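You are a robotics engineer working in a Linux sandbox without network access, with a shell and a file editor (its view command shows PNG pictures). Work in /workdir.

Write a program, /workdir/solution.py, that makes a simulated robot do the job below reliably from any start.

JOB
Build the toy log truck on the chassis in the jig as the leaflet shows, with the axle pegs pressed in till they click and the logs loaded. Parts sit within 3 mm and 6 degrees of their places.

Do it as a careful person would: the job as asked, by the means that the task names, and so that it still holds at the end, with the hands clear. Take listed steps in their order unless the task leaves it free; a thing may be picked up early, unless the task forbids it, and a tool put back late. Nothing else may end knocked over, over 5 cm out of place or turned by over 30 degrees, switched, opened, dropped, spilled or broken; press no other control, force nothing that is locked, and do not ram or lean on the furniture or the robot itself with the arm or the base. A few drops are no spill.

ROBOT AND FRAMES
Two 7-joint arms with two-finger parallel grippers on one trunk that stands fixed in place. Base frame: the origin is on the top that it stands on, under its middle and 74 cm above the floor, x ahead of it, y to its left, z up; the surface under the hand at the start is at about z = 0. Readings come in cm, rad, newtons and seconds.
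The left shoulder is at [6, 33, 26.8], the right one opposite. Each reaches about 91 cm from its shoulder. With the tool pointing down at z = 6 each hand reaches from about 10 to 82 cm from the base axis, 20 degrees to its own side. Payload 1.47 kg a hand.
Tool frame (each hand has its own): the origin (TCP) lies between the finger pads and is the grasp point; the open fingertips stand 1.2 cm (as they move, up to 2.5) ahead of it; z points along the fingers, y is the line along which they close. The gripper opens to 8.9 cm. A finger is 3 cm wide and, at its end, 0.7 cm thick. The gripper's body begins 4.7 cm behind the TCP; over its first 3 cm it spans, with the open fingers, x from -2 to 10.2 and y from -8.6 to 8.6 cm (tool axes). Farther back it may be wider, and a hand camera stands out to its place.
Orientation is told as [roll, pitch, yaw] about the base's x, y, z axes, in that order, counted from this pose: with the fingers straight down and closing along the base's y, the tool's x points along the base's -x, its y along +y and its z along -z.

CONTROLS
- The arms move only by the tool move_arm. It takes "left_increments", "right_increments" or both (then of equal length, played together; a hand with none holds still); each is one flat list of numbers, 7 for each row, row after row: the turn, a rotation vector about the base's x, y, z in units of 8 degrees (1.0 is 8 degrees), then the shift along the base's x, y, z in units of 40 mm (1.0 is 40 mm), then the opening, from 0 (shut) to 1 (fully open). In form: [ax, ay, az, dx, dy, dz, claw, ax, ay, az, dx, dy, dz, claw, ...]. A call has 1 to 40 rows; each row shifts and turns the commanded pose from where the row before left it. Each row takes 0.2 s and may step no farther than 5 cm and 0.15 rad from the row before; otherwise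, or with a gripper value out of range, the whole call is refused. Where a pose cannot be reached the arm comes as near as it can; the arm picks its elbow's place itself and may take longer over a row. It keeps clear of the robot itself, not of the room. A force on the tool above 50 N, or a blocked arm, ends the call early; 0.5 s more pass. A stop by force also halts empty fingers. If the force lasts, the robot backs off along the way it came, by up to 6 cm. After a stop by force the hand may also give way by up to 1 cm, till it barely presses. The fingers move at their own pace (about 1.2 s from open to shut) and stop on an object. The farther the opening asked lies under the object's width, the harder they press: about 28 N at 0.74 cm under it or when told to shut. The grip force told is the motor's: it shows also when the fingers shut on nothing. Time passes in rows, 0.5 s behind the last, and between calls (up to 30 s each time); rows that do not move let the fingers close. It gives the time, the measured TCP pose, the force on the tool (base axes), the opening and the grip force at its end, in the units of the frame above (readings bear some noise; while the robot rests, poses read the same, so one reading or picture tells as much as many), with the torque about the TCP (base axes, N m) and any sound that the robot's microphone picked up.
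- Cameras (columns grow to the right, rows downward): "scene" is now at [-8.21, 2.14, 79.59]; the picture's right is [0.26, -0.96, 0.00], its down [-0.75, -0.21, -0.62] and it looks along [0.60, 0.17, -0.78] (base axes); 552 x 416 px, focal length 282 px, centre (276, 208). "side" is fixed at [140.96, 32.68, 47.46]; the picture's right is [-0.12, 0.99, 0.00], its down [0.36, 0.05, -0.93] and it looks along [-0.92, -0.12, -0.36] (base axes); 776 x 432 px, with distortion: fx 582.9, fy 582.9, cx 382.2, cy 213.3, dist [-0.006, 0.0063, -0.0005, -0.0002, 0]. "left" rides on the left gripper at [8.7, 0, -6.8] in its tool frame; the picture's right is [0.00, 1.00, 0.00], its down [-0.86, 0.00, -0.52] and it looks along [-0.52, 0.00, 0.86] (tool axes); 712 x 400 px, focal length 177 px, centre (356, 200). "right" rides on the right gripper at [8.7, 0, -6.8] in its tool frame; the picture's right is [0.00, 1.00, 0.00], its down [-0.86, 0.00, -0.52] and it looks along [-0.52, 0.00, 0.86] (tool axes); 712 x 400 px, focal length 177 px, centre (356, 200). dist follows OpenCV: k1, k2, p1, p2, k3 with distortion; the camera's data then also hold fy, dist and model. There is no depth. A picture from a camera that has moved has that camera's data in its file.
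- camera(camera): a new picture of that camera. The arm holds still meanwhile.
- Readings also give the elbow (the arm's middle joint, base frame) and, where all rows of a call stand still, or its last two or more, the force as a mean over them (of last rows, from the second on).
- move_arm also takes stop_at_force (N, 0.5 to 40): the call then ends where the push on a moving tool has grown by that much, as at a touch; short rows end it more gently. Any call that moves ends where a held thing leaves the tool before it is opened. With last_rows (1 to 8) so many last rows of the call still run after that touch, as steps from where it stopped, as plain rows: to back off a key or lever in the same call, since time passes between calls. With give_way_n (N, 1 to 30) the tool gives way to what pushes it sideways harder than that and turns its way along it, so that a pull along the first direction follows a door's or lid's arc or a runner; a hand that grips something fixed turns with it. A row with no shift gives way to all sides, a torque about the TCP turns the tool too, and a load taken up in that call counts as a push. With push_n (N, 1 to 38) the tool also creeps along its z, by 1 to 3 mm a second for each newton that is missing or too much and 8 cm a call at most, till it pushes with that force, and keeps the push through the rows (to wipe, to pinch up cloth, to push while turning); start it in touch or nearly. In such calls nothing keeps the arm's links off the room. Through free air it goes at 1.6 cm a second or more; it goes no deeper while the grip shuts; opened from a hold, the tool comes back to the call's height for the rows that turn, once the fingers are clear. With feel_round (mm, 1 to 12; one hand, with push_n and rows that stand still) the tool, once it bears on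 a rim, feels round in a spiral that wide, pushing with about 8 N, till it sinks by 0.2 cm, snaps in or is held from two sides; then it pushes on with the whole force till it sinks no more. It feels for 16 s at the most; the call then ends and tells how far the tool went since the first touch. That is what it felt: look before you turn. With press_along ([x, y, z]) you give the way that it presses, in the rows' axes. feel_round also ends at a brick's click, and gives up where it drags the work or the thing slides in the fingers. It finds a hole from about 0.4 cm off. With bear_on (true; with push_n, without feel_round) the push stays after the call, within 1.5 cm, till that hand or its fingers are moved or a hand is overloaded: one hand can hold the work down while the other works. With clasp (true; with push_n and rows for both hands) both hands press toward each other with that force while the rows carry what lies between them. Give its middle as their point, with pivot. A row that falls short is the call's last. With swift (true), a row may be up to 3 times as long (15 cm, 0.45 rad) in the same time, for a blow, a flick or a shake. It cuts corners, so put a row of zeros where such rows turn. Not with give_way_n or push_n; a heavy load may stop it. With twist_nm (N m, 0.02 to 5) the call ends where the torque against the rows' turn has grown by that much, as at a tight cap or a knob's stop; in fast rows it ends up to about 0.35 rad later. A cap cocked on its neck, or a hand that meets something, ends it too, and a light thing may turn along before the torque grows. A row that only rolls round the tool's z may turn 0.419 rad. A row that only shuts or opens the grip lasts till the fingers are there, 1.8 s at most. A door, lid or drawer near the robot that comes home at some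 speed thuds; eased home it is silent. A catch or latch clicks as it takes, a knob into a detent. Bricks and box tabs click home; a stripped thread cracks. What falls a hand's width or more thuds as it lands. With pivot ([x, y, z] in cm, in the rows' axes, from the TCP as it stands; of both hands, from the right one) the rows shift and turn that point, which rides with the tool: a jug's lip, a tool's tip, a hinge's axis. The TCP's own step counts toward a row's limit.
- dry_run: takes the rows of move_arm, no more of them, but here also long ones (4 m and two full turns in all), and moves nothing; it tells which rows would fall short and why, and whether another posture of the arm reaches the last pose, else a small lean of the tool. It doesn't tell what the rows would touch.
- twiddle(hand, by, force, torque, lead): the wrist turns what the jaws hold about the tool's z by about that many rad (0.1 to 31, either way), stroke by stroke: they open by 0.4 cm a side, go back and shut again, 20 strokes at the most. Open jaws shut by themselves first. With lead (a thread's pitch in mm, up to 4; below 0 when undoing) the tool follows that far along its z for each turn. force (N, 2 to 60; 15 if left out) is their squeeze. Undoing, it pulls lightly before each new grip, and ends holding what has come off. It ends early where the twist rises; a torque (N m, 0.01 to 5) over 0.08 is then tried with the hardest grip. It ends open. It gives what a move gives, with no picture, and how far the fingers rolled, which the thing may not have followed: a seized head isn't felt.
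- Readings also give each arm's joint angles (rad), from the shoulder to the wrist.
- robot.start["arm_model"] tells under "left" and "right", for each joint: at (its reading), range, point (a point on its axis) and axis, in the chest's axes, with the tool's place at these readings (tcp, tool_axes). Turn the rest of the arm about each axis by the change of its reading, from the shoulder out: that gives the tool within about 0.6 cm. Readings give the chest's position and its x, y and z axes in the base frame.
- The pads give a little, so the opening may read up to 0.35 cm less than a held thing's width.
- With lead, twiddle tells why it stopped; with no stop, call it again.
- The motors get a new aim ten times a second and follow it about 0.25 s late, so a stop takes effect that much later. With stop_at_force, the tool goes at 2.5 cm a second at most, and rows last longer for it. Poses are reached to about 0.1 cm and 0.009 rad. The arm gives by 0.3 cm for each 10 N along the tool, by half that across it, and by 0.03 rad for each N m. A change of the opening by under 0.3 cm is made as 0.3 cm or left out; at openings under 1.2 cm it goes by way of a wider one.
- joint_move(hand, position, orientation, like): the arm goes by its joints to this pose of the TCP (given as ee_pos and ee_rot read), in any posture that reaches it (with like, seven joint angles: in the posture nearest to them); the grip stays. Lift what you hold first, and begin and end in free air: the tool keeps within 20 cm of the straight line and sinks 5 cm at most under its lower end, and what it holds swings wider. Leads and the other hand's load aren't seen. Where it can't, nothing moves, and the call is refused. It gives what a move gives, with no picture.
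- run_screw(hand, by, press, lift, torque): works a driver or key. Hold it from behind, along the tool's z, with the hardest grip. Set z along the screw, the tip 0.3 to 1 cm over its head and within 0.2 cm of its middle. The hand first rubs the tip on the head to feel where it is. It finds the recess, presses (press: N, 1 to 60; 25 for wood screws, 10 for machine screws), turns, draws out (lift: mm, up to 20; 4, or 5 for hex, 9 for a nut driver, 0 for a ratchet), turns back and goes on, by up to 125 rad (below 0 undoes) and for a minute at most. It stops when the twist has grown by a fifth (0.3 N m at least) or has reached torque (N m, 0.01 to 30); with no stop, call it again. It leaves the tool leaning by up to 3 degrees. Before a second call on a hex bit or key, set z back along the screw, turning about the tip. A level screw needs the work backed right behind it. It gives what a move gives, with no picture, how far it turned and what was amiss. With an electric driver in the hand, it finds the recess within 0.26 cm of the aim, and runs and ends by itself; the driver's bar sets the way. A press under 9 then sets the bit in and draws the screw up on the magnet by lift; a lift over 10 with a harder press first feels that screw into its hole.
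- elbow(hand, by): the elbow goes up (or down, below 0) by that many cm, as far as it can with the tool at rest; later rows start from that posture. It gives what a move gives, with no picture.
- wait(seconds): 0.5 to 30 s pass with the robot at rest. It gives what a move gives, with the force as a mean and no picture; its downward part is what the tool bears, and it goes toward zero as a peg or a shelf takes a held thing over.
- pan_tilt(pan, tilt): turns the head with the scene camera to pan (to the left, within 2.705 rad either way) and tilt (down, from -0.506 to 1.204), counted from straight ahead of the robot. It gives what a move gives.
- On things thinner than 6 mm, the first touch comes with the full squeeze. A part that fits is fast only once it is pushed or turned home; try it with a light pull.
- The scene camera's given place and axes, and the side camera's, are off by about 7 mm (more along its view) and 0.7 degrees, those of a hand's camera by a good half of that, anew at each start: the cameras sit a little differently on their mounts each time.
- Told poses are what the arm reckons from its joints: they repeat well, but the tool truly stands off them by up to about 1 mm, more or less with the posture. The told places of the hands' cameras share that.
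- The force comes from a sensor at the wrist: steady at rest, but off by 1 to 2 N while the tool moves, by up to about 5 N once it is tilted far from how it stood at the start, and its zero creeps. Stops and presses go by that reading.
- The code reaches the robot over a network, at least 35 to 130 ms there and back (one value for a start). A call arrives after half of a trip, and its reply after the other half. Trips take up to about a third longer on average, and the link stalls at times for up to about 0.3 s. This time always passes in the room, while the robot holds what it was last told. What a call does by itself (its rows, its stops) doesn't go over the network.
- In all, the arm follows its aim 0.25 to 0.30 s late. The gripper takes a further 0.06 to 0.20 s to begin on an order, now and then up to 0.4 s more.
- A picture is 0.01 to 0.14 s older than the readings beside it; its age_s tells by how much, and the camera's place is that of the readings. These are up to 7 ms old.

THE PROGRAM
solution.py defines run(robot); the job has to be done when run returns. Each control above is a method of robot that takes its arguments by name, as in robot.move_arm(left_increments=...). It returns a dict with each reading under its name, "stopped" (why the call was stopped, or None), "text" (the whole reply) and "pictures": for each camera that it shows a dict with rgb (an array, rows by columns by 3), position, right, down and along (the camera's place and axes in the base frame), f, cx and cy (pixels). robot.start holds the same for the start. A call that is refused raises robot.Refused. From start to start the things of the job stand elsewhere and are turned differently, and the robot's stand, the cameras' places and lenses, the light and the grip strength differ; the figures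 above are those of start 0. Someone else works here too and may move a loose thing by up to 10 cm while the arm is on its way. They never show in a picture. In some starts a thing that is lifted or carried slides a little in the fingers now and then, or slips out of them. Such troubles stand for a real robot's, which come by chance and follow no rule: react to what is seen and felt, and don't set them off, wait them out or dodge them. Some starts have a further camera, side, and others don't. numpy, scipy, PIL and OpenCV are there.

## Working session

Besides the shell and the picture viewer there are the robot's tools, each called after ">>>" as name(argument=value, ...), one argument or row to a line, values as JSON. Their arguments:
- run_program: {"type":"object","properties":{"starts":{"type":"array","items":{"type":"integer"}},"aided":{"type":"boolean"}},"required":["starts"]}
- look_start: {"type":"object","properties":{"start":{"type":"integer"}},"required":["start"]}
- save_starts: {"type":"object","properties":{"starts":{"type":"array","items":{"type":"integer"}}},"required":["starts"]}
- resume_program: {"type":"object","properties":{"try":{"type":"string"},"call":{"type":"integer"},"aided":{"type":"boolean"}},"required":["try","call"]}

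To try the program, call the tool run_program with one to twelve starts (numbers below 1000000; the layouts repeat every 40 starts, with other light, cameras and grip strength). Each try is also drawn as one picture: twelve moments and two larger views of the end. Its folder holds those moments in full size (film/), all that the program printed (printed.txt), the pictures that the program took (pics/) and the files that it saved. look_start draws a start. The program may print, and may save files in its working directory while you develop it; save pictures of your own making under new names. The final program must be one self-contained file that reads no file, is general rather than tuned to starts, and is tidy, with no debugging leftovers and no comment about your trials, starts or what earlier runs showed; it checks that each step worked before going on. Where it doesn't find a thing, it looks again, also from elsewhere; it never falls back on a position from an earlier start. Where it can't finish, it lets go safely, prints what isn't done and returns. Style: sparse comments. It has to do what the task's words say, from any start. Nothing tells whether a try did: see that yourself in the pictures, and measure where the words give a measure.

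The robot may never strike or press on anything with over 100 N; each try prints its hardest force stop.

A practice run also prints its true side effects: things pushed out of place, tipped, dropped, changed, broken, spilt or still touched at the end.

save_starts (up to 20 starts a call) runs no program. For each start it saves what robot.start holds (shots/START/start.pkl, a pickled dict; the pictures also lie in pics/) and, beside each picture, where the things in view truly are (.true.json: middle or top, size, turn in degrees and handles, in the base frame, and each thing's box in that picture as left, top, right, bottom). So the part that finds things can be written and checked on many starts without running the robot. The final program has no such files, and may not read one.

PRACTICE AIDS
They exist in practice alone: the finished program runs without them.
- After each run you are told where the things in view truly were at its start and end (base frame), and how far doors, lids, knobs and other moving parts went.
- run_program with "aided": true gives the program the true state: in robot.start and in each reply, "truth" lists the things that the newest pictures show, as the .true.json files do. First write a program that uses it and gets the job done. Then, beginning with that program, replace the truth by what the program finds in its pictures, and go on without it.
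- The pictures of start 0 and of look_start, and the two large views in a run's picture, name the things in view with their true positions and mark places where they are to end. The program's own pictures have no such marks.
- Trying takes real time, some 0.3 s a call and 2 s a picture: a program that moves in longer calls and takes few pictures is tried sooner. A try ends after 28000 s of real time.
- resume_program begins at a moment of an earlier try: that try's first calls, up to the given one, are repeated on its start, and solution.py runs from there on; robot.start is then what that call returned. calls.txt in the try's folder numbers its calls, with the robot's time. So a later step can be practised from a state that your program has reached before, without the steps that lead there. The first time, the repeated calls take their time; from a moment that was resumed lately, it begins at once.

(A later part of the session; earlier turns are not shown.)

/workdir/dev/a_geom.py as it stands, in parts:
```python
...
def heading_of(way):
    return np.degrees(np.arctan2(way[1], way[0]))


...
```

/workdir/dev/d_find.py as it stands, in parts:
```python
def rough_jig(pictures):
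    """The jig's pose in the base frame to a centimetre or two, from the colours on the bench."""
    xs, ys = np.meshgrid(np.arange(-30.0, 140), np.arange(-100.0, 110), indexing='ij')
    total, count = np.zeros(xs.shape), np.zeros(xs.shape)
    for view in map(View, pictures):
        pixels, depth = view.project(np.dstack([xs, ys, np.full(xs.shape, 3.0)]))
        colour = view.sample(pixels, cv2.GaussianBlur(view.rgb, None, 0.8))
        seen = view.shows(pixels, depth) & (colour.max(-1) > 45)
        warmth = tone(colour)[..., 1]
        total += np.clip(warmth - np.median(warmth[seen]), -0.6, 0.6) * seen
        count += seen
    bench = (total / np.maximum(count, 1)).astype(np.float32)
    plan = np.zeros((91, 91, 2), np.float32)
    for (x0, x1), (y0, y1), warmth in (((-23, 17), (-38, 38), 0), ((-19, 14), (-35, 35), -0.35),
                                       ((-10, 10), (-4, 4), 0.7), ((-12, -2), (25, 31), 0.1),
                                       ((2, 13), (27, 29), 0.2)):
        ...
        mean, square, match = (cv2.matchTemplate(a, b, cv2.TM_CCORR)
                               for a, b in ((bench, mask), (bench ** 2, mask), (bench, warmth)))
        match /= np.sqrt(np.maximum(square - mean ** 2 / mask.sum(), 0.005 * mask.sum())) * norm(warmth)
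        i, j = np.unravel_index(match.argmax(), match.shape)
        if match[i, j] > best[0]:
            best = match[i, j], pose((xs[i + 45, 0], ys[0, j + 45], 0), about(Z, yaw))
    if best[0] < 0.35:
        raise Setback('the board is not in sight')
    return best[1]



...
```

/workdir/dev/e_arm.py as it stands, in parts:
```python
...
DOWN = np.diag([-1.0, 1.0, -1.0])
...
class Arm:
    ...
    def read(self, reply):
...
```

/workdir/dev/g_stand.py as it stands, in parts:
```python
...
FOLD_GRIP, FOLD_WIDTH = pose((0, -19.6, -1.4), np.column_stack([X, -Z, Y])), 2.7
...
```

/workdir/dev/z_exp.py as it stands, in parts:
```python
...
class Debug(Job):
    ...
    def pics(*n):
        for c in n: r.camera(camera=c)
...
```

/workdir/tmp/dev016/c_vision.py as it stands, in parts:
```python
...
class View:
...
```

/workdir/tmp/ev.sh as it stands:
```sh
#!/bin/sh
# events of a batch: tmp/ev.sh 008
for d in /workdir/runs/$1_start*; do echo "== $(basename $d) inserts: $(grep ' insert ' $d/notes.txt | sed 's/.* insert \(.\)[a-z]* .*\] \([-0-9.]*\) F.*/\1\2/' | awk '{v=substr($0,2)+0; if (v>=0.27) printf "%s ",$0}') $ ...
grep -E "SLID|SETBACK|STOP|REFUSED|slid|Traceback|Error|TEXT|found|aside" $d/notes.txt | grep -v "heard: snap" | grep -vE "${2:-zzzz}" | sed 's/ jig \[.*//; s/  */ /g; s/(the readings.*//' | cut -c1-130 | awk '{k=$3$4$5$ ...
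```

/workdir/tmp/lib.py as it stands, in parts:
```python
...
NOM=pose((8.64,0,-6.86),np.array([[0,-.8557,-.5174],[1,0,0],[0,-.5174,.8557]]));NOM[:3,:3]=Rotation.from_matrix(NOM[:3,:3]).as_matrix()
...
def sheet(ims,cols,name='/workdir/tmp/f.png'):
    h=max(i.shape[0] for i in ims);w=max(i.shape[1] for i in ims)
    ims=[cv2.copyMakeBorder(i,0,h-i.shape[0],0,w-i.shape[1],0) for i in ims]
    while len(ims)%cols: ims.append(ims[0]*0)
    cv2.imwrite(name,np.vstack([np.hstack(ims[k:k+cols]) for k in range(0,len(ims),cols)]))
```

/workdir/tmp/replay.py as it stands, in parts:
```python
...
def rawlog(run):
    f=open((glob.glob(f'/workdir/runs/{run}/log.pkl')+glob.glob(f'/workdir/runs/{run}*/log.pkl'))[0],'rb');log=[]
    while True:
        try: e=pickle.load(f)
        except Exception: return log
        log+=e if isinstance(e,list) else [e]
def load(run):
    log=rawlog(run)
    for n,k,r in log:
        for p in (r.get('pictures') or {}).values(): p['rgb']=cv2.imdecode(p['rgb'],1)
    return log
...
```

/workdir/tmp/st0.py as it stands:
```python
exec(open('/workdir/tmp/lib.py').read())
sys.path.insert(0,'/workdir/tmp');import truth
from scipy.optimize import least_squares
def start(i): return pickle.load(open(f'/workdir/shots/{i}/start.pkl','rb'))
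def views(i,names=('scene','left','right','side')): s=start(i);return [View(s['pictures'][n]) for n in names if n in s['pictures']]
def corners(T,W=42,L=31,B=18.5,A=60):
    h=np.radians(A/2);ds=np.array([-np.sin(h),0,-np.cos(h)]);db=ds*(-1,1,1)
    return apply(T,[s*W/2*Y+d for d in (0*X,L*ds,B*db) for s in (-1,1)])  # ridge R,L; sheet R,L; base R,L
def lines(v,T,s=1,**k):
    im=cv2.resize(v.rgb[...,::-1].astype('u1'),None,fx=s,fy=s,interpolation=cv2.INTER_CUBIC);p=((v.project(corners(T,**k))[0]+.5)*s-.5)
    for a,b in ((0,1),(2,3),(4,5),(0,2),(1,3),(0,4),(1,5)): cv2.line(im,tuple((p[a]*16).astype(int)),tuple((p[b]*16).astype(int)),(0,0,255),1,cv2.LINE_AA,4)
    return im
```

>>> run_program(
  starts=[50,64,130,144],
  aided=true,
)

```text
start 50: the program ran to its end; ended at 756 s after 511 calls; force stops 0; side effects: none; picture: runs/019_start50/film.png
truly, at the start (base frame, cm): log truck cab middle [76.2, -7.1, 4.3], turned -156.0 degrees; walnut truck wheel middle [63.4, -8.8, 3.9], turned -135.0 degrees; walnut truck wheel middle [37.9, 16.7, 3.9], turned -135.0 degrees; walnut truck wheel middle [57.7, -14.5, 3.9], turned -135.0 degrees; walnut truck wheel middle [32.2, 11.0, 3.9], turned -135.0 degrees; red stake middle [68.6, -14.1, 4.3], turned 135.0 degrees; red stake middle [64.7, -18.0, 4.3], turned 135.0 degrees; red stake middle [72.5, -18.0, 4.3], turned 135.0 degrees; red stake middle [68.6, -21.9, 4.3], turned 135.0 degrees; oak toy log middle [27.7, 16.9, 2.5], turned 135.0 degrees; oak toy log middle [23.8, 20.8, 2.5], turned 135.0 degrees; oak toy log middle [35.8, 29.3, 2.5], turned 135.0 degrees; headed axle peg middle [71.3, -0.6, 3.2], turned -135.0 degrees; headed axle peg middle [46.1, 24.6, 3.2], turned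 45.0 degrees; headed axle peg middle [67.8, -4.2, 3.2], turned -135.0 degrees; headed axle peg middle [42.5, 21.1, 3.2], turned 45.0 degrees
truly, at the end (base frame, cm): log truck cab middle [54.9, 8.2, 8.1], turned 135.0 degrees; walnut truck wheel middle [58.5, 5.3, 3.9], turned -135.0 degrees; walnut truck wheel middle [52.0, 11.8, 3.9], turned -136.0 degrees; walnut truck wheel middle [49.4, -3.7, 3.9], turned 45.0 degrees; walnut truck wheel middle [43.0, 2.7, 3.9], turned 45.0 degrees; red stake middle [47.7, 5.3, 6.8], turned 180.0 degrees; red stake middle [42.0, -0.3, 6.8], turned 71.0 degrees; red stake middle [52.1, 0.9, 6.8], turned -180.0 degrees; red stake middle [46.5, -4.7, 6.8], turned 90.0 degrees; oak toy log middle [48.1, -0.6, 6.3], turned 135.0 degrees; oak toy log middle [46.1, 1.4, 6.3], turned 135.0 degrees; oak toy log middle [47.1, 0.4, 8.0], turned 135.0 degrees; headed axle peg middle [58.2, 5.6, 3.9], turned 44.0 degrees; headed axle peg middle [52.3, 11.4, 3.9], turned 45.0 degrees; headed axle peg middle [49.1, -3.4, 3.9], turned -135.0 degrees; headed axle peg middle [43.3, 2.4, 3.9], turned 45.0 degrees
The truck is built.

start 64: the program ran to its end; ended at 678 s after 438 calls; force stops 0; side effects: none; picture: runs/019_start64/film.png
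truly, at the start (base frame, cm): log truck cab middle [78.5, -1.8, 4.3], turned -10.0 degrees; walnut truck wheel middle [59.7, 1.7, 3.9], turned 45.0 degrees; walnut truck wheel middle [34.4, 27.3, 3.9], turned -135.0 degrees; walnut truck wheel middle [54.1, -3.9, 3.9], turned 45.0 degrees; walnut truck wheel middle [28.6, 21.5, 3.9], turned 45.0 degrees; red stake middle [65.1, -3.5, 4.3], turned 135.0 degrees; red stake middle [61.2, -7.4, 4.3], turned 135.0 degrees; red stake middle [69.0, -7.4, 4.3], turned 135.0 degrees; red stake middle [65.1, -11.3, 4.3], turned 135.0 degrees; oak toy log middle [24.1, 27.5, 2.5], turned 135.0 degrees; oak toy log middle [20.2, 31.4, 2.5], turned 135.0 degrees; oak toy log middle [32.2, 39.9, 2.5], turned 135.0 degrees; headed axle peg middle [67.8, 10.0, 3.2], turned -135.0 degrees; headed axle peg middle [42.5, 35.3, 3.2], turned -138.0 degrees; headed axle peg middle [64.3, 6.4, 3.2], turned -135.0 degrees; headed axle peg middle [39.0, 31.7, 3.2], turned 47.0 degrees
truly, at the end (base frame, cm): log truck cab middle [51.3, 18.8, 8.1], turned 135.0 degrees; walnut truck wheel middle [54.9, 16.0, 3.9], turned -135.0 degrees; walnut truck wheel middle [48.5, 22.4, 3.9], turned -135.0 degrees; walnut truck wheel middle [45.9, 6.9, 3.9], turned 45.0 degrees; walnut truck wheel middle [39.5, 13.3, 3.9], turned 46.0 degrees; red stake middle [44.1, 15.9, 6.8], turned 165.0 degrees; red stake middle [38.6, 10.2, 6.8], turned 120.0 degrees; red stake middle [48.6, 11.5, 6.8], turned 165.0 degrees; red stake middle [42.8, 5.9, 6.8], turned 150.0 degrees; oak toy log middle [43.0, 12.3, 6.3], turned -44.0 degrees; oak toy log middle [43.6, 10.9, 8.0], turned -44.0 degrees; oak toy log middle [44.5, 9.9, 6.3], turned 135.0 degrees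; headed axle peg middle [54.6, 16.2, 3.9], turned -135.0 degrees; headed axle peg middle [48.8, 22.1, 3.9], turned -134.0 degrees; headed axle peg middle [45.6, 7.2, 3.9], turned -134.0 degrees; headed axle peg middle [39.8, 13.0, 3.9], turned -137.0 degrees
The truck is built.

start 130: the program ran to its end; ended at 751 s after 485 calls; force stops 0; side effects: none; picture: runs/019_start130/film.png
truly, at the start (base frame, cm): log truck cab middle [76.2, -7.1, 4.3], turned -156.0 degrees; walnut truck wheel middle [63.4, -8.8, 3.9], turned -135.0 degrees; walnut truck wheel middle [37.9, 16.7, 3.9], turned -135.0 degrees; walnut truck wheel middle [57.7, -14.4, 3.9], turned -135.0 degrees; walnut truck wheel middle [32.2, 11.0, 3.9], turned -135.0 degrees; red stake middle [68.6, -14.1, 4.3], turned 135.0 degrees; red stake middle [64.7, -18.0, 4.3], turned 135.0 degrees; red stake middle [72.5, -18.0, 4.3], turned 135.0 degrees; red stake middle [68.6, -21.9, 4.3], turned 135.0 degrees; oak toy log middle [27.6, 16.9, 2.5], turned 135.0 degrees; oak toy log middle [23.8, 20.8, 2.5], turned 135.0 degrees; oak toy log middle [35.8, 29.3, 2.5], turned 135.0 degrees; headed axle peg middle [71.3, -0.6, 3.2], turned -135.0 degrees; headed axle peg middle [46.1, 24.6, 3.2], turned 45.0 degrees; headed axle peg middle [67.8, -4.2, 3.2], turned -135.0 degrees; headed axle peg middle [42.5, 21.1, 3.2], turned 45.0 degrees
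truly, at the end (base frame, cm): log truck cab middle [54.8, 8.2, 8.1], turned 135.0 degrees; walnut truck wheel middle [58.5, 5.4, 3.9], turned -135.0 degrees; walnut truck wheel middle [52.0, 11.8, 3.9], turned -135.0 degrees; walnut truck wheel middle [49.4, -3.7, 3.9], turned 45.0 degrees; walnut truck wheel middle [43.0, 2.7, 3.9], turned 46.0 degrees; red stake middle [47.7, 5.2, 6.8], turned -180.0 degrees; red stake middle [42.1, -0.4, 6.8], turned 90.0 degrees; red stake middle [52.0, 1.0, 6.8], turned -165.0 degrees; red stake middle [46.4, -4.6, 6.8], turned 90.0 degrees; oak toy log middle [47.9, -0.6, 6.3], turned 135.0 degrees; oak toy log middle [46.1, 1.3, 6.3], turned 135.0 degrees; oak toy log middle [47.0, 0.3, 8.1], turned 135.0 degrees; headed axle peg middle [58.2, 5.7, 3.9], turned 45.0 degrees; headed axle peg middle [52.3, 11.5, 3.9], turned 45.0 degrees; headed axle peg middle [49.2, -3.4, 3.9], turned -134.0 degrees; headed axle peg middle [43.3, 2.4, 3.9], turned 45.0 degrees
The truck is built.

start 144: the program ran to its end; ended at 87 s after 49 calls; force stops 0; side effects: none; picture: runs/019_start144/film.png
truly, at the start (base frame, cm): log truck cab middle [78.5, -1.8, 4.3], turned -10.0 degrees; walnut truck wheel middle [59.7, 1.7, 3.9], turned 45.0 degrees; walnut truck wheel middle [34.4, 27.3, 3.9], turned -135.0 degrees; walnut truck wheel middle [54.1, -3.9, 3.9], turned 45.0 degrees; walnut truck wheel middle [28.6, 21.5, 3.9], turned 45.0 degrees; red stake middle [65.1, -3.5, 4.3], turned 135.0 degrees; red stake middle [61.2, -7.4, 4.3], turned 135.0 degrees; red stake middle [69.0, -7.4, 4.3], turned 135.0 degrees; red stake middle [65.1, -11.3, 4.3], turned 135.0 degrees; oak toy log middle [24.1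, 27.5, 2.5], turned 135.0 degrees; oak toy log middle [20.2, 31.4, 2.5], turned 135.0 degrees; oak toy log middle [32.2, 39.9, 2.5], turned 135.0 degrees; headed axle peg middle [67.8, 10.0, 3.2], turned -135.0 degrees; headed axle peg middle [42.5, 35.3, 3.2], turned -138.0 degrees; headed axle peg middle [64.3, 6.4, 3.2], turned -135.0 degrees; headed axle peg middle [39.0, 31.7, 3.2], turned 47.0 degrees
truly, at the end (base frame, cm): log truck cab middle [78.5, -1.8, 4.3], turned -10.0 degrees; walnut truck wheel middle [59.7, 1.7, 3.9], turned 45.0 degrees; walnut truck wheel middle [34.4, 27.3, 3.9], turned -135.0 degrees; walnut truck wheel middle [54.1, -3.9, 3.9], turned 45.0 degrees; walnut truck wheel middle [28.6, 21.5, 3.9], turned 45.0 degrees; red stake middle [65.1, -3.5, 4.3], turned 135.0 degrees; red stake middle [61.2, -7.4, 4.3], turned 135.0 degrees; red stake middle [69.0, -7.4, 4.3], turned 135.0 degrees; red stake middle [65.1, -11.3, 4.3], turned 135.0 degrees; oak toy log middle [24.1, 27.5, 2.5], turned 135.0 degrees; oak toy log middle [20.2, 31.4, 2.5], turned 135.0 degrees; oak toy log middle [32.2, 39.9, 2.5], turned 135.0 degrees; headed axle peg middle [67.8, 10.0, 3.2], turned -135.0 degrees; headed axle peg middle [42.5, 35.3, 3.2], turned -135.0 degrees; headed axle peg middle [64.3, 6.4, 3.2], turned -135.0 degrees; headed axle peg middle [39.0, 31.7, 3.2], turned 46.0 degrees
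Setback: it found no way there; nothing moved
Setback: it found no way there; nothing moved
Setback: it found no way there; nothing moved
Setback: it found no way there; nothing moved
Setback: it found no way there; nothing moved
Setback: it found no way there; nothing moved
Not in place: 4 x wheel, 4 x peg, 4 x stake, 3 x log, 1 x cab
```

```bash
cd /workdir; tmp/ev.sh 019; grep -h "stand" runs/019_start*/notes.txt | cut -c1-150; head -30 runs/019_start144/notes.txt | cut -c1-200; cat tmp/calls.py
```

```text
== 019_start130 inserts: w0.50 p1.87 p1.86  [485 751s] real 1175 M
[39 106s] found <-0.05 0.00 0.07 t0 y-201> cab [ 10.37 -25.9 1.47] [-0.5 -0.1 69. ] 0.80
[136 241s] aside cab [ 0.08 -0.13 0.05] [-0.2 0.2 0.3] 0.83 F [-0.4 -0.1 0.3] w 8.88
[252 387s] SLID <0.03 0.01 -0.02 t90 y2> peg [0.02 0.02 0.06] [-4.1 -0. 0.1] 1.05
[404 591s] REFUSED joint_move it found no way there; nothing moved
== 019_start144 inserts:  [49 87s] real 153 MB 1
[15 46s] REFUSED joint_move it found no way there; nothing moved
[15 46s] SETBACK it found no way there; nothing moved 0.00
[19 46s] REFUSED joint_move it found no way there; nothing moved
[19 46s] SETBACK it found no way there; nothing moved 0.00
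[23 46s] REFUSED joint_move it found no way there; nothing moved
[23 46s] SETBACK it found no way there; nothing moved 0.00
[27 46s] REFUSED joint_move it found no way there; nothing moved
[27 46s] SETBACK it found no way there; nothing moved 0.00
[31 46s] REFUSED joint_move it found no way there; nothing moved
[31 46s] SETBACK it found no way there; nothing moved 0.00
[35 46s] REFUSED joint_move it found no way there; nothing moved
[35 46s] SETBACK it found no way there; nothing moved 0.00
== 019_start50 inserts: w0.47 w0.45 w0.40 p1.81 p1.83 p1.85 p0.59 p0.46 p0.42  [511 756s] real 1219 M
[39 107s] found <0.11 -0.01 0.06 t0 y-201> cab [ 10.38 -25.87 1.47] [-0.4 -0.1 69.1] 0.78
[144 250s] aside cab [-0.09 0.03 0.03] [ 0.4 -0.1 -0.2] 0.74 F [0.1 0.1 0.2] w 8.88
== 019_start64 inserts: w0.48 p1.83 p1.79  [438 678s] real 1073 M
[39 100s] found <-0.02 -0.05 -0.17 t0 y-55> cab [ 10.65 -33.73 1.46] [ 0. -0.1 -145.6] 0.87
[4 10s] stand [ 36.28 -17.51  20.85] [-0.39 18.28  1.87] 0.96
[484 748s] stand [ 36.55 -17.33  20.92] [-0.22 18.16  1.51] 0.97
[4 12s] stand [35.78  4.24 24.07] [ 2.96 11.37 -4.49] 0.94
[48 84s] stand [36.16  4.44 24.07] [ 2.67 11.4  -2.07] 0.95
[4 10s] stand [ 36.5  -17.64  20.72] [-0.41 18.25  2.26] 0.97
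[510 754s] stand [ 36.86 -17.22  20.64] [-0.99 18.34  5.8 ] 0.98
[4 11s] stand [36.43  4.1  24.39] [ 3.41 10.83 -5.3 ] 0.97
[437 674s] stand [32.45  5.84 23.93] [-1.09  9.82 16.42] 0.98
[4 12s] stand [35.78  4.24 24.07] [ 2.96 11.37 -4.49] 0.94
[15 46s] REFUSED joint_move it found no way there; nothing moved
[15 46s] SETBACK it found no way there; nothing moved 0.00
[19 46s] REFUSED joint_move it found no way there; nothing moved
[19 46s] SETBACK it found no way there; nothing moved 0.00
[23 46s] REFUSED joint_move it found no way there; nothing moved
[23 46s] SETBACK it found no way there; nothing moved 0.00
[27 46s] REFUSED joint_move it found no way there; nothing moved
[27 46s] SETBACK it found no way there; nothing moved 0.00
[31 46s] REFUSED joint_move it found no way there; nothing moved
[31 46s] SETBACK it found no way there; nothing moved 0.00
[35 46s] REFUSED joint_move it found no way there; nothing moved
[35 46s] SETBACK it found no way there; nothing moved 0.00
[48 84s] stand [36.16  4.44 24.07] [ 2.67 11.4  -2.07] 0.95
[49 87s] END [0, 1, 2, 3, 4, 5, 6, 7, 8, 9, 10, 11, 12, 13, 14, 15] [43.0, -55.0, 0.0] [  0.   0. -33.]
[49 87s] real 153 MB 153
"""python3 tmp/calls.py RUN A B: readings of some calls, in the jig's frame"""
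exec(open('/workdir/tmp/replay.py').read())
import re
np.set_printoptions(precision=2,suppress=True,linewidth=200)
def jig_of(run):
    l=[l for l in open(f'/workdir/runs/{run}/notes.txt') if 'JIG' in l][0];p=eval(re.search(r'JIG (\[.*?\])',l)[1]);return pose(p,about(Z,45))
def told(r): return pose(r['left_ee_pos'],Rotation.from_euler('xyz',r['left_ee_rot']).as_matrix()@DOWN)
if __name__=='__main__' and len(sys.argv)>3:
    run=sys.argv[1];log=rawlog(run);J=jig_of(run)
    for a,b in zip(sys.argv[2::2],sys.argv[3::2]):
      for i in range(int(a),int(b)+1):
        n,k,r=log[i]
        if 'left_ee_pos' not in r: print(i,n);continue
        T=inv(J)@told(r);rows=np.reshape(k.get('left_increments',[]),(-1,7))
        print(i,n[:4],len(rows),T[:3,3],'z',T[:3,2],'F',(np.array(r['left_force'])@J[:3,:3]).round(1),'M',np.array(r['left_wrist_torque'])@J[:3,:3],'w',r['left_width'],r['left_grasp_force'],'ask',rows[-1:,6]*8.88,(r['stopped'] or '')[:30],r.get('heard') or '')
def show(run,calls,mark,half=45,s=4):
    "crops of the hand pictures of some calls round a place (jig frame)"
    import re
    log=rawlog(run);J=jig_of(run);l=[l for l in open(f'/workdir/runs/{run}/notes.txt') if 'JIG' in l][0];cam=NOM.copy();cam[:3,3]=[float(x) for x in re.search(r'cam \[(.*?)\]',l)[1].split()];ims=[];T=None
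    for i,(n,k,r) in enumerate(log):
        if 'left_ee_pos' in r and n!='camera': T=told(r)
        if i in calls and n=='camera':
            p=r['pictures']['left'];p={**p,'rgb':cv2.imdecode(p['rgb'],1)};v=View(p);v.eye=inv(J)@T@cam;c=v.project(np.array(mark,float))[0].round().astype(int)
            c=np.clip(c,half,v.size-half);ims.append(draw(v,[],(*(c-half),*(c+half)),s,1))
    sheet(ims,len(ims))
```

View /workdir/runs/019_start64/film.png

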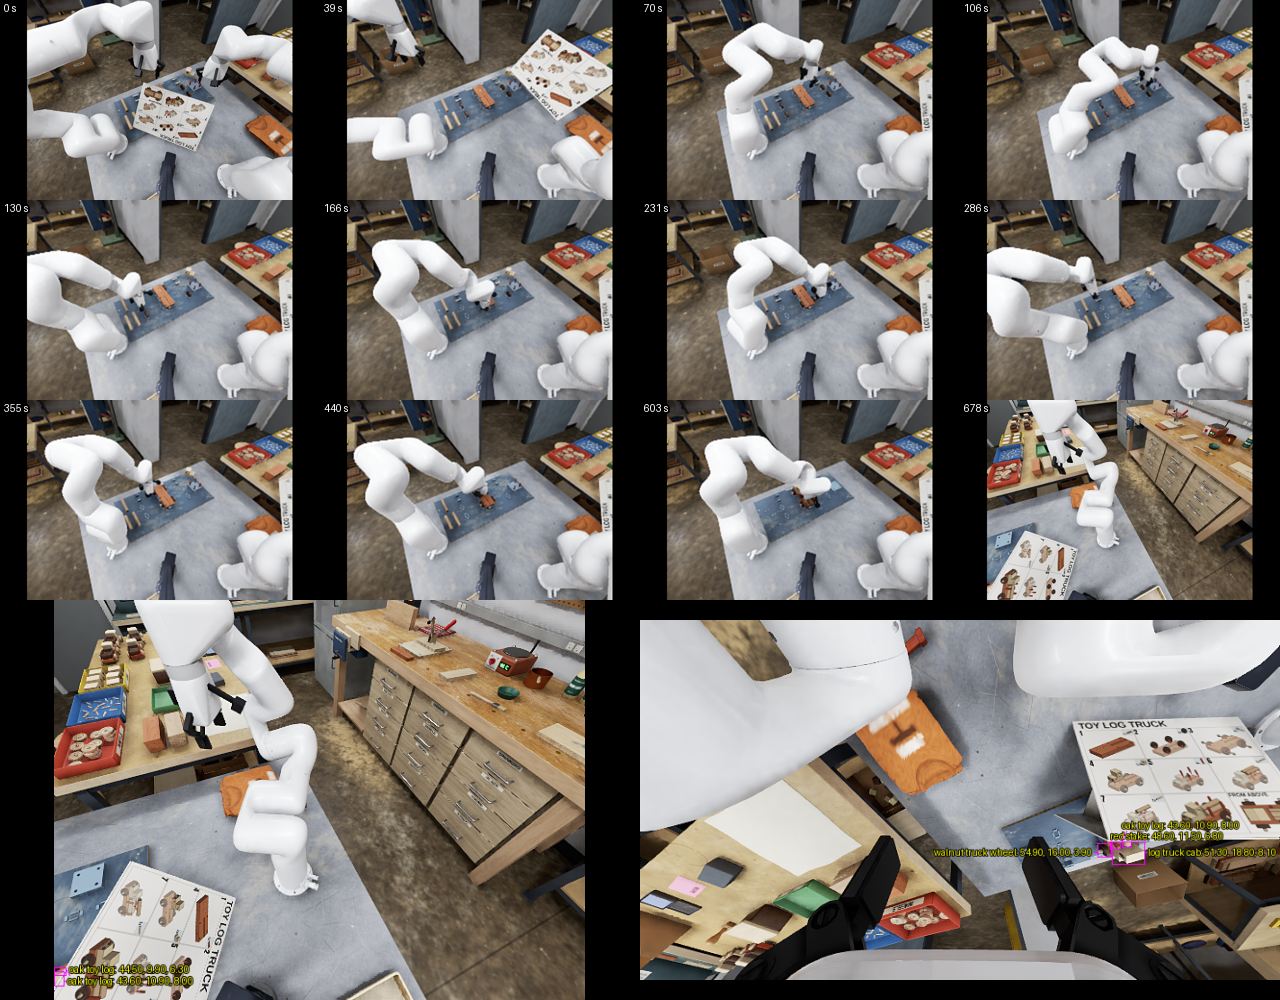

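```bash
cd /workdir; tmp/ev.sh 016 | grep "==" | cut -c1-120; cat > tmp/m6.py <<'E'
exec(open('/workdir/tmp/replay.py').read())
np.set_printoptions(precision=1,suppress=True,linewidth=200)
for run in ('019_start64',):
  log=rawlog(run)
  for i,(n,k,r) in enumerate(log):
    if 'right_ee_pos' in r and ('right_increments' in k or k.get('hand')=='right' or n=='pan_tilt'): print(i,n[:4],np.array(r['right_ee_pos']),'F',np.array(r['right_force']),'M',np.round(r['right_wrist_torque'],2).tolist(),r['right_width'],np.array(r['right_joint angles']),(r['stopped'] or '')[:17])
E
OMP_NUM_THREADS=1 python3 tmp/m6.py; python3 - <<'E'
import cv2,glob,numpy as np
a=sorted(glob.glob('/workdir/runs/019_start144/pics/*.png'));print(a[:10])
ims=[cv2.imread(f) for f in a[5:8]]+[cv2.imread(sorted(glob.glob('/workdir/runs/019_start64/pics/*right.png'))[-1])]
ims=[cv2.resize(i,(712,400)) for i in ims]
cv2.imwrite('/workdir/tmp/f.png',np.vstack([np.hstack(ims[:2]),np.hstack(ims[2:])]))
E
```

```text
== 016_start177 inserts:  [411 576s] real 1114 M
== 016_start185 inserts: w0.40  [400 548s] real 1056 M
== 016_start187 inserts: p1.83 p1.80 p1.86 p1.85  [465 660s] real 1216 M
== 016_start189 inserts:  [405 565s] real 1092 M
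== 016_start190 inserts:  [488 791s] real 1313 M
== 016_start191 inserts: w0.40 w0.45 w0.45  [452 591s] real 1101 M
== 016_start192 inserts: w0.41 w0.46 p1.86 p1.81 p1.84 p1.86 c1.25 c1.31 c1.34 c1.29 c1.29 c1.34 s1.01 s1.03  [543 700s]
== 016_start194 inserts: w0.42  [457 646s] real 1168 M
== 016_start195 inserts:  [411 556s] real 1068 M
== 016_start198 inserts: w0.44  [533 770s] real 1296 M
== 016_start199 inserts: w0.41  [421 581s] real 1120 M
1 move [ 32.1 -46.9  40. ] F [0.1 0.  0. ] M [-0.01, 0.01, -0.01] 8.89 [ 0.9 -1.  -0.7  2.  -0.6  1.9 -2.9] 
3 move [30.3 -5.8 42. ] F [ 0.2 -0.1 -0.1] M [0.02, 0.02, 0.01] 8.89 [ 1.1 -0.3 -0.2  1.8 -0.1  1.7 -2.1] 
5 move [ 33.3 -23.1  42. ] F [ 0.1 -0.1 -0.1] M [0.02, 0.01, 0.0] 8.89 [ 1.  -0.7 -0.4  2.  -0.2  1.8 -2.4] 
6 join [ 33.4 -23.2  32.9] F [-0.2 -0.3  0.2] M [-0.04, 0.0, -0.03] 8.89 [-0.7 -0.3  0.1  2.7  1.2  2.  -0.7] 
7 move [ 34.3 -15.3  22. ] F [ 0.  -0.4  0. ] M [0.0, 0.0, 0.0] 8.89 [-0.5 -0.1  0.2  2.8  1.4  1.7 -1. ] 
8 move [ 34.3 -15.3  22. ] F [ 0.  -0.7  0. ] M [-0.39, 0.02, 0.08] 2.65 [-0.5 -0.1  0.2  2.8  1.4  1.7 -1. ] 
9 move [ 34.7 -15.3  26. ] F [ 0.1 -0.4 -2.6] M [-0.56, -0.07, 0.02] 2.65 [-0.5 -0.2  0.2  2.8  1.4  1.8 -0.8] 
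10 move [ 43.2 -43.1  41.9] F [ 0.1 -0.4 -2. ] M [-0.53, 0.39, 0.05] 2.65 [-0.9 -0.4 -0.1  2.5  1.5  1.7 -0.3] 
11 move [ 21.  -68.5  41.9] F [ 0.  -0.4 -1.9] M [-0.01, 0.67, 0.05] 2.65 [-1.3 -0.5 -0.5  2.5  1.4  1.5 -0.3] 
427 pan_ [ 21.  -68.5  41.9] F [ 0.1 -0.1 -1.4] M [0.01, 0.74, 0.02] 2.65 [-1.3 -0.5 -0.5  2.5  1.4  1.5 -0.3] 
428 move [ 48.7 -33.5  38.8] F [-0.2 -0.1 -1.6] M [-0.73, 0.05, 0.1] 2.65 [-0.5  0.  -0.1  2.1  1.3  1.9 -0.3] 
429 move [ 38.5 -12.8  30.8] F [ 0.1 -0.3 -2.1] M [-0.58, -0.29, 0.02] 2.65 [-0.3 -0.   0.1  2.4  1.3  1.8 -0.5] 
430 move [ 38.1 -12.8  22.8] F [ 0.2 -0.2 -2.4] M [-0.53, -0.28, 0.03] 2.65 [-0.3  0.2  0.1  2.4  1.2  1.8 -0.7] 
431 move [ 38.1 -12.8  22.2] F [ 0.4 -0.3 -1.6] M [-0.26, -0.26, 0.06] 2.65 [-0.2  0.2  0.1  2.4  1.2  1.8 -0.7] stopped in row 3 
432 move [ 38.1 -12.9  22.3] F [ 0.2 -0.1  0.1] M [-0.03, -0.01, 0.02] 8.85 [-0.2  0.2  0.1  2.4  1.2  1.7 -0.7] 
433 move [ 39.9 -20.7  33.5] F [ 0.1 -0.3  0.2] M [-0.03, -0.01, 0.01] 8.85 [-0.4  0.   0.   2.2  1.1  2.  -0.5] 
434 move [ 39.9 -20.6  42. ] F [ 0.3 -0.3  0.1] M [-0.01, 0.0, 0.03] 8.85 [-0.4 -0.1  0.   2.2  1.2  2.1 -0.3] 
435 join [30.9 -4.8 42.1] F [0.4 0.  0.3] M [0.0, 0.06, 0.01] 8.85 [-0.6  0.9  2.3  1.7 -0.7  2.  -1.8] 
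436 move [30.9 -4.8 42. ] F [0.3 0.3 0.6] M [-0.05, 0.05, 0.0] 8.85 [-0.6  0.9  2.3  1.7 -0.7  2.  -1.8] 
438 move [ 32.1 -46.8  40. ] F [0.4 0.  0.6] M [-0.01, 0.06, 0.0] 8.85 [-1.3  1.6  2.8  1.9 -0.9  2.6 -2.4] 
['/workdir/runs/019_start144/pics/000_left.png', '/workdir/runs/019_start144/pics/000_right.png', '/workdir/runs/019_start144/pics/000_scene.png', '/workdir/runs/019_start144/pics/000_side.png', '/workdir/runs/019_start144/pics/005_right.png', '/workdir/runs/019_start144/pics/017_scene.png', '/workdir/runs/019_start144/pics/018_left.png', '/workdir/runs/019_start144/pics/019_right.png', '/workdir/runs/019_start144/pics/021_scene.png', '/workdir/runs/019_start144/pics/022_left.png']
```

View /workdir/tmp/f.png

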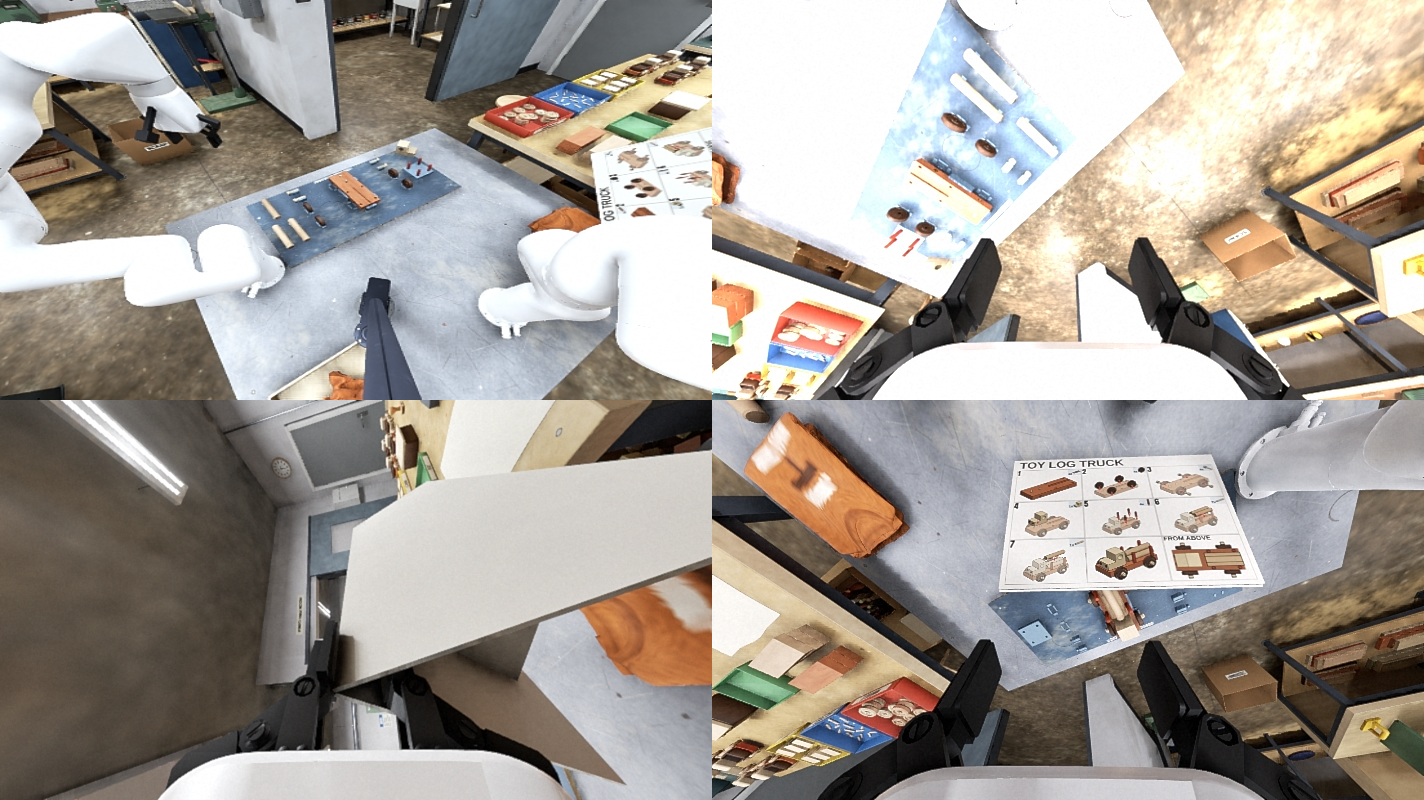

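```bash
cd /workdir; cat > tmp/m7.py <<'E'
exec(open('/workdir/tmp/st0.py').read())
import json,os
ims=[]
for run,ns in (('018_start10',(16,19,23,37)),('018_start24',(16,19,23,37))):
  for n in ns:
    f=f'/workdir/runs/{run}/pics/{n:03d}_right';d=json.load(open(f+'.json'));d['rgb']=cv2.imread(f+'.png')[...,::-1];v=View(d)
    v.eye=NOM.copy();v.eye=FOLD_GRIP@v.eye
    ims.append(cv2.resize(lines(v,np.eye(4),W=42.2,L=30.5,B=19.5)[:,250:],None,fx=.8,fy=.8))
sheet(ims,4)
out=[]
for i in sorted(map(int,os.listdir('/workdir/shots'))):
    v=views(i,('left',))[0];out.append((round((v.rgb.min(-1)>250).mean(),2),int(np.median(v.rgb)),i))
print(sorted(out)[::-1][:12],sorted(out,key=lambda o:o[1])[:5])
out=[]
for r in glob.glob('/workdir/runs/0[01][0689]_start*'):
    fs=sorted(glob.glob(r+'/pics/*left.png'))
    if len(fs)>20: out.append((round(np.mean([(cv2.imread(f).min(-1)>250).mean() for f in fs[1:20:3]]),2),round((cv2.imread(fs[0]).min(-1)>250).mean(),2),r[-12:]))
print([(float(a),float(b),c) for a,b,c in sorted(out)[::-1][:8]])
E
OMP_NUM_THREADS=1 python3 tmp/m7.py | sed 's/np.float64//g'
```

```text
[((0.43), 252, 144), ((0.14), 172, 64), ((0.02), 155, 24), ((0.01), 140, 34), ((0.0), 154, 30), ((0.0), 143, 28), ((0.0), 143, 14), ((0.0), 141, 4), ((0.0), 140, 32), ((0.0), 140, 23), ((0.0), 138, 90), ((0.0), 137, 19)] [((0.0), 94, 6), ((0.0), 103, 36), ((0.0), 113, 29), ((0.0), 115, 20), ((0.0), 116, 22)]
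[(0.01, 0.14, '/019_start64'), (0.01, 0.0, '010_start138'), (0.01, 0.0, '/009_start94'), (0.0, 0.05, '010_start125'), (0.0, 0.0, 's/006_start6'), (0.0, 0.0, 's/006_start3'), (0.0, 0.0, '019_start130'), (0.0, 0.0, '016_start199')]
```

View /workdir/tmp/f.png

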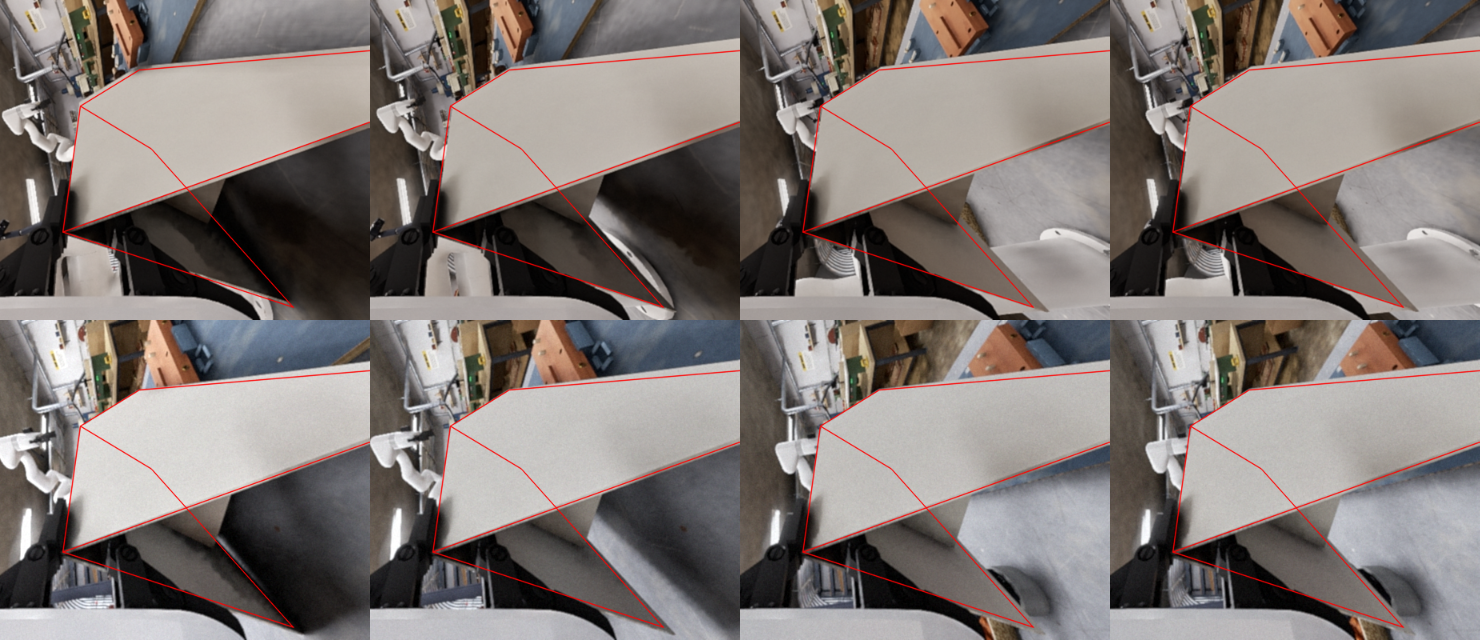

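```bash
cd /workdir; cat > tmp/m6.py <<'E'
exec(open('/workdir/tmp/replay.py').read())
np.set_printoptions(precision=1,suppress=True,linewidth=200)
for run in sys.argv[1:]:
  log=rawlog(run);print(run)
  for i,(n,k,r) in enumerate(log):
    if 'right_ee_pos' in r and ('right_increments' in k or k.get('hand')=='right' or n=='pan_tilt') and (r['right_width']<3 or os.environ.get('ALL')):
        R=Rotation.from_euler('xyz',r['right_ee_rot']).as_matrix()@DOWN
        print(i,n[:4],np.array(r['right_ee_pos']),'F',np.array(r['right_force']),'Mtool',(np.array(r['right_wrist_torque'])@R).round(2).tolist(),r['right_width'],'tilt',round(np.degrees(np.arcsin(-R[2,0])),1),np.array(r['right_joint angles']),(r['stopped'] or '')[:17])
E
sed -i '1i import os' tmp/m6.py; OMP_NUM_THREADS=1 python3 tmp/m6.py 019_start64 019_start50 019_start130 | cut -c1-125; python3 - <<'E'
import cv2,glob,numpy as np
a=sorted(glob.glob('/workdir/runs/019_start64/pics/*left.png'));b=sorted(glob.glob('/workdir/runs/019_start144/pics/*left.png'))
ims=[cv2.resize(cv2.imread(f),None,fx=.6,fy=.6) for f in (a[0],a[1],a[3],b[0],b[1],b[-1])]
cv2.imwrite('/workdir/tmp/f.png',np.vstack([np.hstack(ims[:3]),np.hstack(ims[3:])]))
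E
```

```text
019_start64
8 move [ 34.3 -15.3  22. ] F [ 0.  -0.7  0. ] Mtool [-0.4, -0.01, -0.01] 2.65 tilt 10.9 [-0.5 -0.1  0.2  2.8  1.4  1.7 -1. ] 
9 move [ 34.7 -15.3  26. ] F [ 0.1 -0.4 -2.6] Mtool [-0.55, 0.08, -0.12] 2.65 tilt 10.9 [-0.5 -0.2  0.2  2.8  1.4  1.8 -0.8] 
10 move [ 43.2 -43.1  41.9] F [ 0.1 -0.4 -2. ] Mtool [-0.64, 0.07, -0.13] 2.65 tilt 11.0 [-0.9 -0.4 -0.1  2.5  1.5  1.7 -0.3]
11 move [ 21.  -68.5  41.9] F [ 0.  -0.4 -1.9] Mtool [-0.66, 0.07, -0.12] 2.65 tilt 10.9 [-1.3 -0.5 -0.5  2.5  1.4  1.5 -0.3]
427 pan_ [ 21.  -68.5  41.9] F [ 0.1 -0.1 -1.4] Mtool [-0.72, 0.11, -0.12] 2.65 tilt 10.9 [-1.3 -0.5 -0.5  2.5  1.4  1.5 -0.3
428 move [ 48.7 -33.5  38.8] F [-0.2 -0.1 -1.6] Mtool [-0.71, 0.14, -0.12] 2.65 tilt 18.9 [-0.5  0.  -0.1  2.1  1.3  1.9 -0.3
429 move [ 38.5 -12.8  30.8] F [ 0.1 -0.3 -2.1] Mtool [-0.61, 0.19, -0.13] 2.65 tilt 19.1 [-0.3 -0.   0.1  2.4  1.3  1.8 -0.5
430 move [ 38.1 -12.8  22.8] F [ 0.2 -0.2 -2.4] Mtool [-0.56, 0.16, -0.13] 2.65 tilt 19.1 [-0.3  0.2  0.1  2.4  1.2  1.8 -0.7
431 move [ 38.1 -12.8  22.2] F [ 0.4 -0.3 -1.6] Mtool [-0.32, 0.04, -0.18] 2.65 tilt 18.8 [-0.2  0.2  0.1  2.4  1.2  1.8 -0.7
019_start50
8 move [ 36.8 -37.3  19.4] F [ 0.4 -0.1  1.4] Mtool [-0.35, -0.0, -0.02] 2.64 tilt 18.2 [-0.5  0.4 -0.3  2.2  0.9  2.  -0.9] 
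9 move [ 37.3 -37.3  23.3] F [ 0.5  0.6 -1.6] Mtool [-0.72, 0.11, -0.13] 2.64 tilt 18.1 [-0.5  0.3 -0.3  2.2  0.9  2.1 -0.8] 
10 move [ 28.5 -62.5  39.4] F [ 0.1  0.5 -1.5] Mtool [-0.67, 0.23, -0.17] 2.64 tilt 18.6 [-0.9  0.2 -0.7  1.9  1.2  2.3 -0.4]
11 move [ -6.  -68.1  39.3] F [ 0.2  0.  -1.6] Mtool [-0.64, 0.21, -0.12] 2.64 tilt 18.2 [-1.5  0.3 -1.1  1.9  1.2  2.5 -0.5]
500 pan_ [ -6.  -68.1  39.3] F [-0.1 -0.2 -2.6] Mtool [-0.51, 0.12, -0.13] 2.68 tilt 18.2 [-1.6  0.3 -1.1  1.9  1.2  2.5 -0.5
501 move [ 35.8 -57.3  38.8] F [ 0.1  0.  -1.5] Mtool [-0.75, 0.15, -0.16] 2.68 tilt 19.1 [-0.8  0.3 -0.5  1.8  1.2  2.3 -0.4
502 move [ 39.1 -36.8  30.8] F [ 0.3 -0.3 -1.9] Mtool [-0.75, 0.15, -0.14] 2.68 tilt 18.9 [-0.5  0.2 -0.3  2.1  0.9  2.2 -0.6
503 move [ 38.7 -36.7  22.8] F [ 0.5  0.  -1.7] Mtool [-0.74, 0.12, -0.13] 2.68 tilt 18.9 [-0.5  0.4 -0.3  2.1  0.9  2.1 -0.8
504 move [ 38.4 -36.8  19.6] F [ 0.1 -0.1 -0.9] Mtool [-0.34, 0.02, 0.1] 2.68 tilt 19.8 [-0.5  0.5 -0.3  2.1  0.9  2.1 -0.9] 
019_start130
8 move [ 36.5 -37.1  19.5] F [ 0.3  0.2 -0.4] Mtool [-0.09, -0.04, 0.01] 2.64 tilt 18.4 [-0.5  0.4 -0.3  2.2  0.9  2.  -0.9] 
9 move [ 36.9 -37.2  23.5] F [ 0.5 -0.1 -3. ] Mtool [-0.49, 0.08, -0.13] 2.64 tilt 18.2 [-0.5  0.3 -0.3  2.2  0.9  2.1 -0.8] 
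10 move [ 28.4 -62.1  39.5] F [ 0.7  0.1 -2.7] Mtool [-0.55, 0.12, -0.16] 2.64 tilt 18.3 [-0.9  0.2 -0.6  2.   1.2  2.3 -0.4]
11 move [ -5.5 -67.9  39.5] F [ 0.6 -0.4 -2.6] Mtool [-0.53, 0.13, -0.17] 2.64 tilt 18.3 [-1.6  0.3 -1.1  1.9  1.2  2.4 -0.5]
474 pan_ [ -5.5 -67.9  39.4] F [ 0.8 -0.4 -3.1] Mtool [-0.44, 0.09, -0.16] 2.64 tilt 18.3 [-1.6  0.3 -1.1  1.9  1.2  2.4 -0.5
475 move [ 33.3 -57.7  38.7] F [ 0.8 -0.3 -3.6] Mtool [-0.46, 0.01, -0.16] 2.64 tilt 18.9 [-0.9  0.2 -0.5  2.   1.1  2.3 -0.4
476 move [ 37.4 -37.1  30.7] F [ 0.7 -0.1 -3.3] Mtool [-0.47, 0.03, -0.14] 2.64 tilt 19.1 [-0.6  0.2 -0.2  2.2  0.9  2.2 -0.6
477 move [ 37.  -37.1  22.7] F [ 0.7 -0.3 -3.2] Mtool [-0.48, 0.04, -0.14] 2.64 tilt 19.1 [-0.6  0.3 -0.2  2.2  0.9  2.1 -0.8
478 move [ 36.7 -37.2  18.8] F [ 1.3 -0.7 -0.8] Mtool [-0.16, -0.08, -0.13] 2.64 tilt 18.9 [-0.6  0.4 -0.2  2.2  0.9  2.  -0.
```

View /workdir/tmp/f.png

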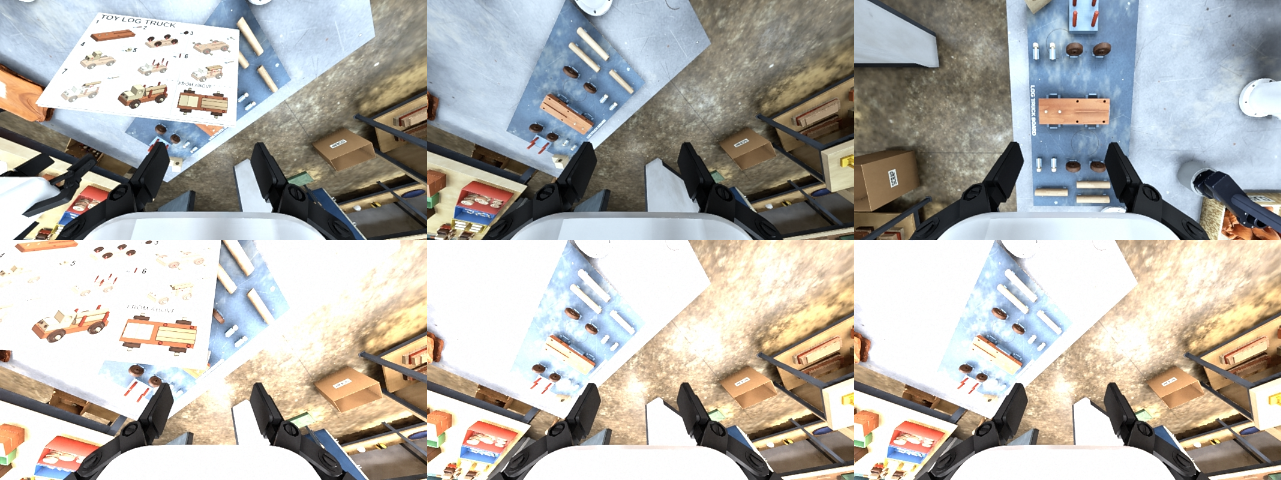

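```bash
cd /workdir; cat > tmp/m8.py <<'E'
exec(open('/workdir/tmp/replay.py').read())
src=open('/workdir/dev/d_find.py').read().replace('return best[1]','return best').replace('< 0.35','< 0')
for run in ('019_start144','019_start64','019_start50','019_start130'):
    log=rawlog(run);pics=[{**p,'rgb':cv2.imdecode(p['rgb'],1)} for n,k,r in log[8:18] if n=='camera' for p in r['pictures'].values()][:3]
    for name,s in (('old',src),('sat',src.replace("(colour.max(-1) > 45)","(colour.max(-1) > 45) & (colour.max(-1) < 252)"))):
        exec(s);print(run,name,*[f'{m:.2f} {J[:2,3]} {heading_of(J[:3,0]):.0f} |' for n in (1,2,3) for m,J in [rough_jig(pics[:n])]])
E
OMP_NUM_THREADS=1 python3 tmp/m8.py
```

```text
019_start144 old 0.79 [49. 14.] 45 | 0.72 [48. 14.] 45 | 0.60 [ 43. -55.] -33 |
019_start144 sat 0.79 [49. 14.] 45 | 0.76 [49. 14.] 45 | 0.58 [ 41. -55.] 147 |
019_start64 old 0.76 [48. 14.] 45 | 0.76 [48. 14.] 45 | 0.61 [48. 14.] 45 |
019_start64 sat 0.76 [48. 14.] 45 | 0.76 [48. 14.] 45 | 0.61 [48. 14.] 45 |
019_start50 old 0.75 [51.  2.] 45 | 0.72 [51.  3.] 45 | 0.71 [51.  3.] 45 |
019_start50 sat 0.75 [51.  2.] 45 | 0.72 [51.  3.] 45 | 0.71 [51.  3.] 45 |
019_start130 old 0.78 [50.  3.] 45 | 0.75 [50.  3.] 45 | 0.71 [50.  3.] 45 |
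019_start130 sat 0.78 [50.  3.] 45 | 0.75 [50.  3.] 45 | 0.71 [50.  3.] 45 |
```

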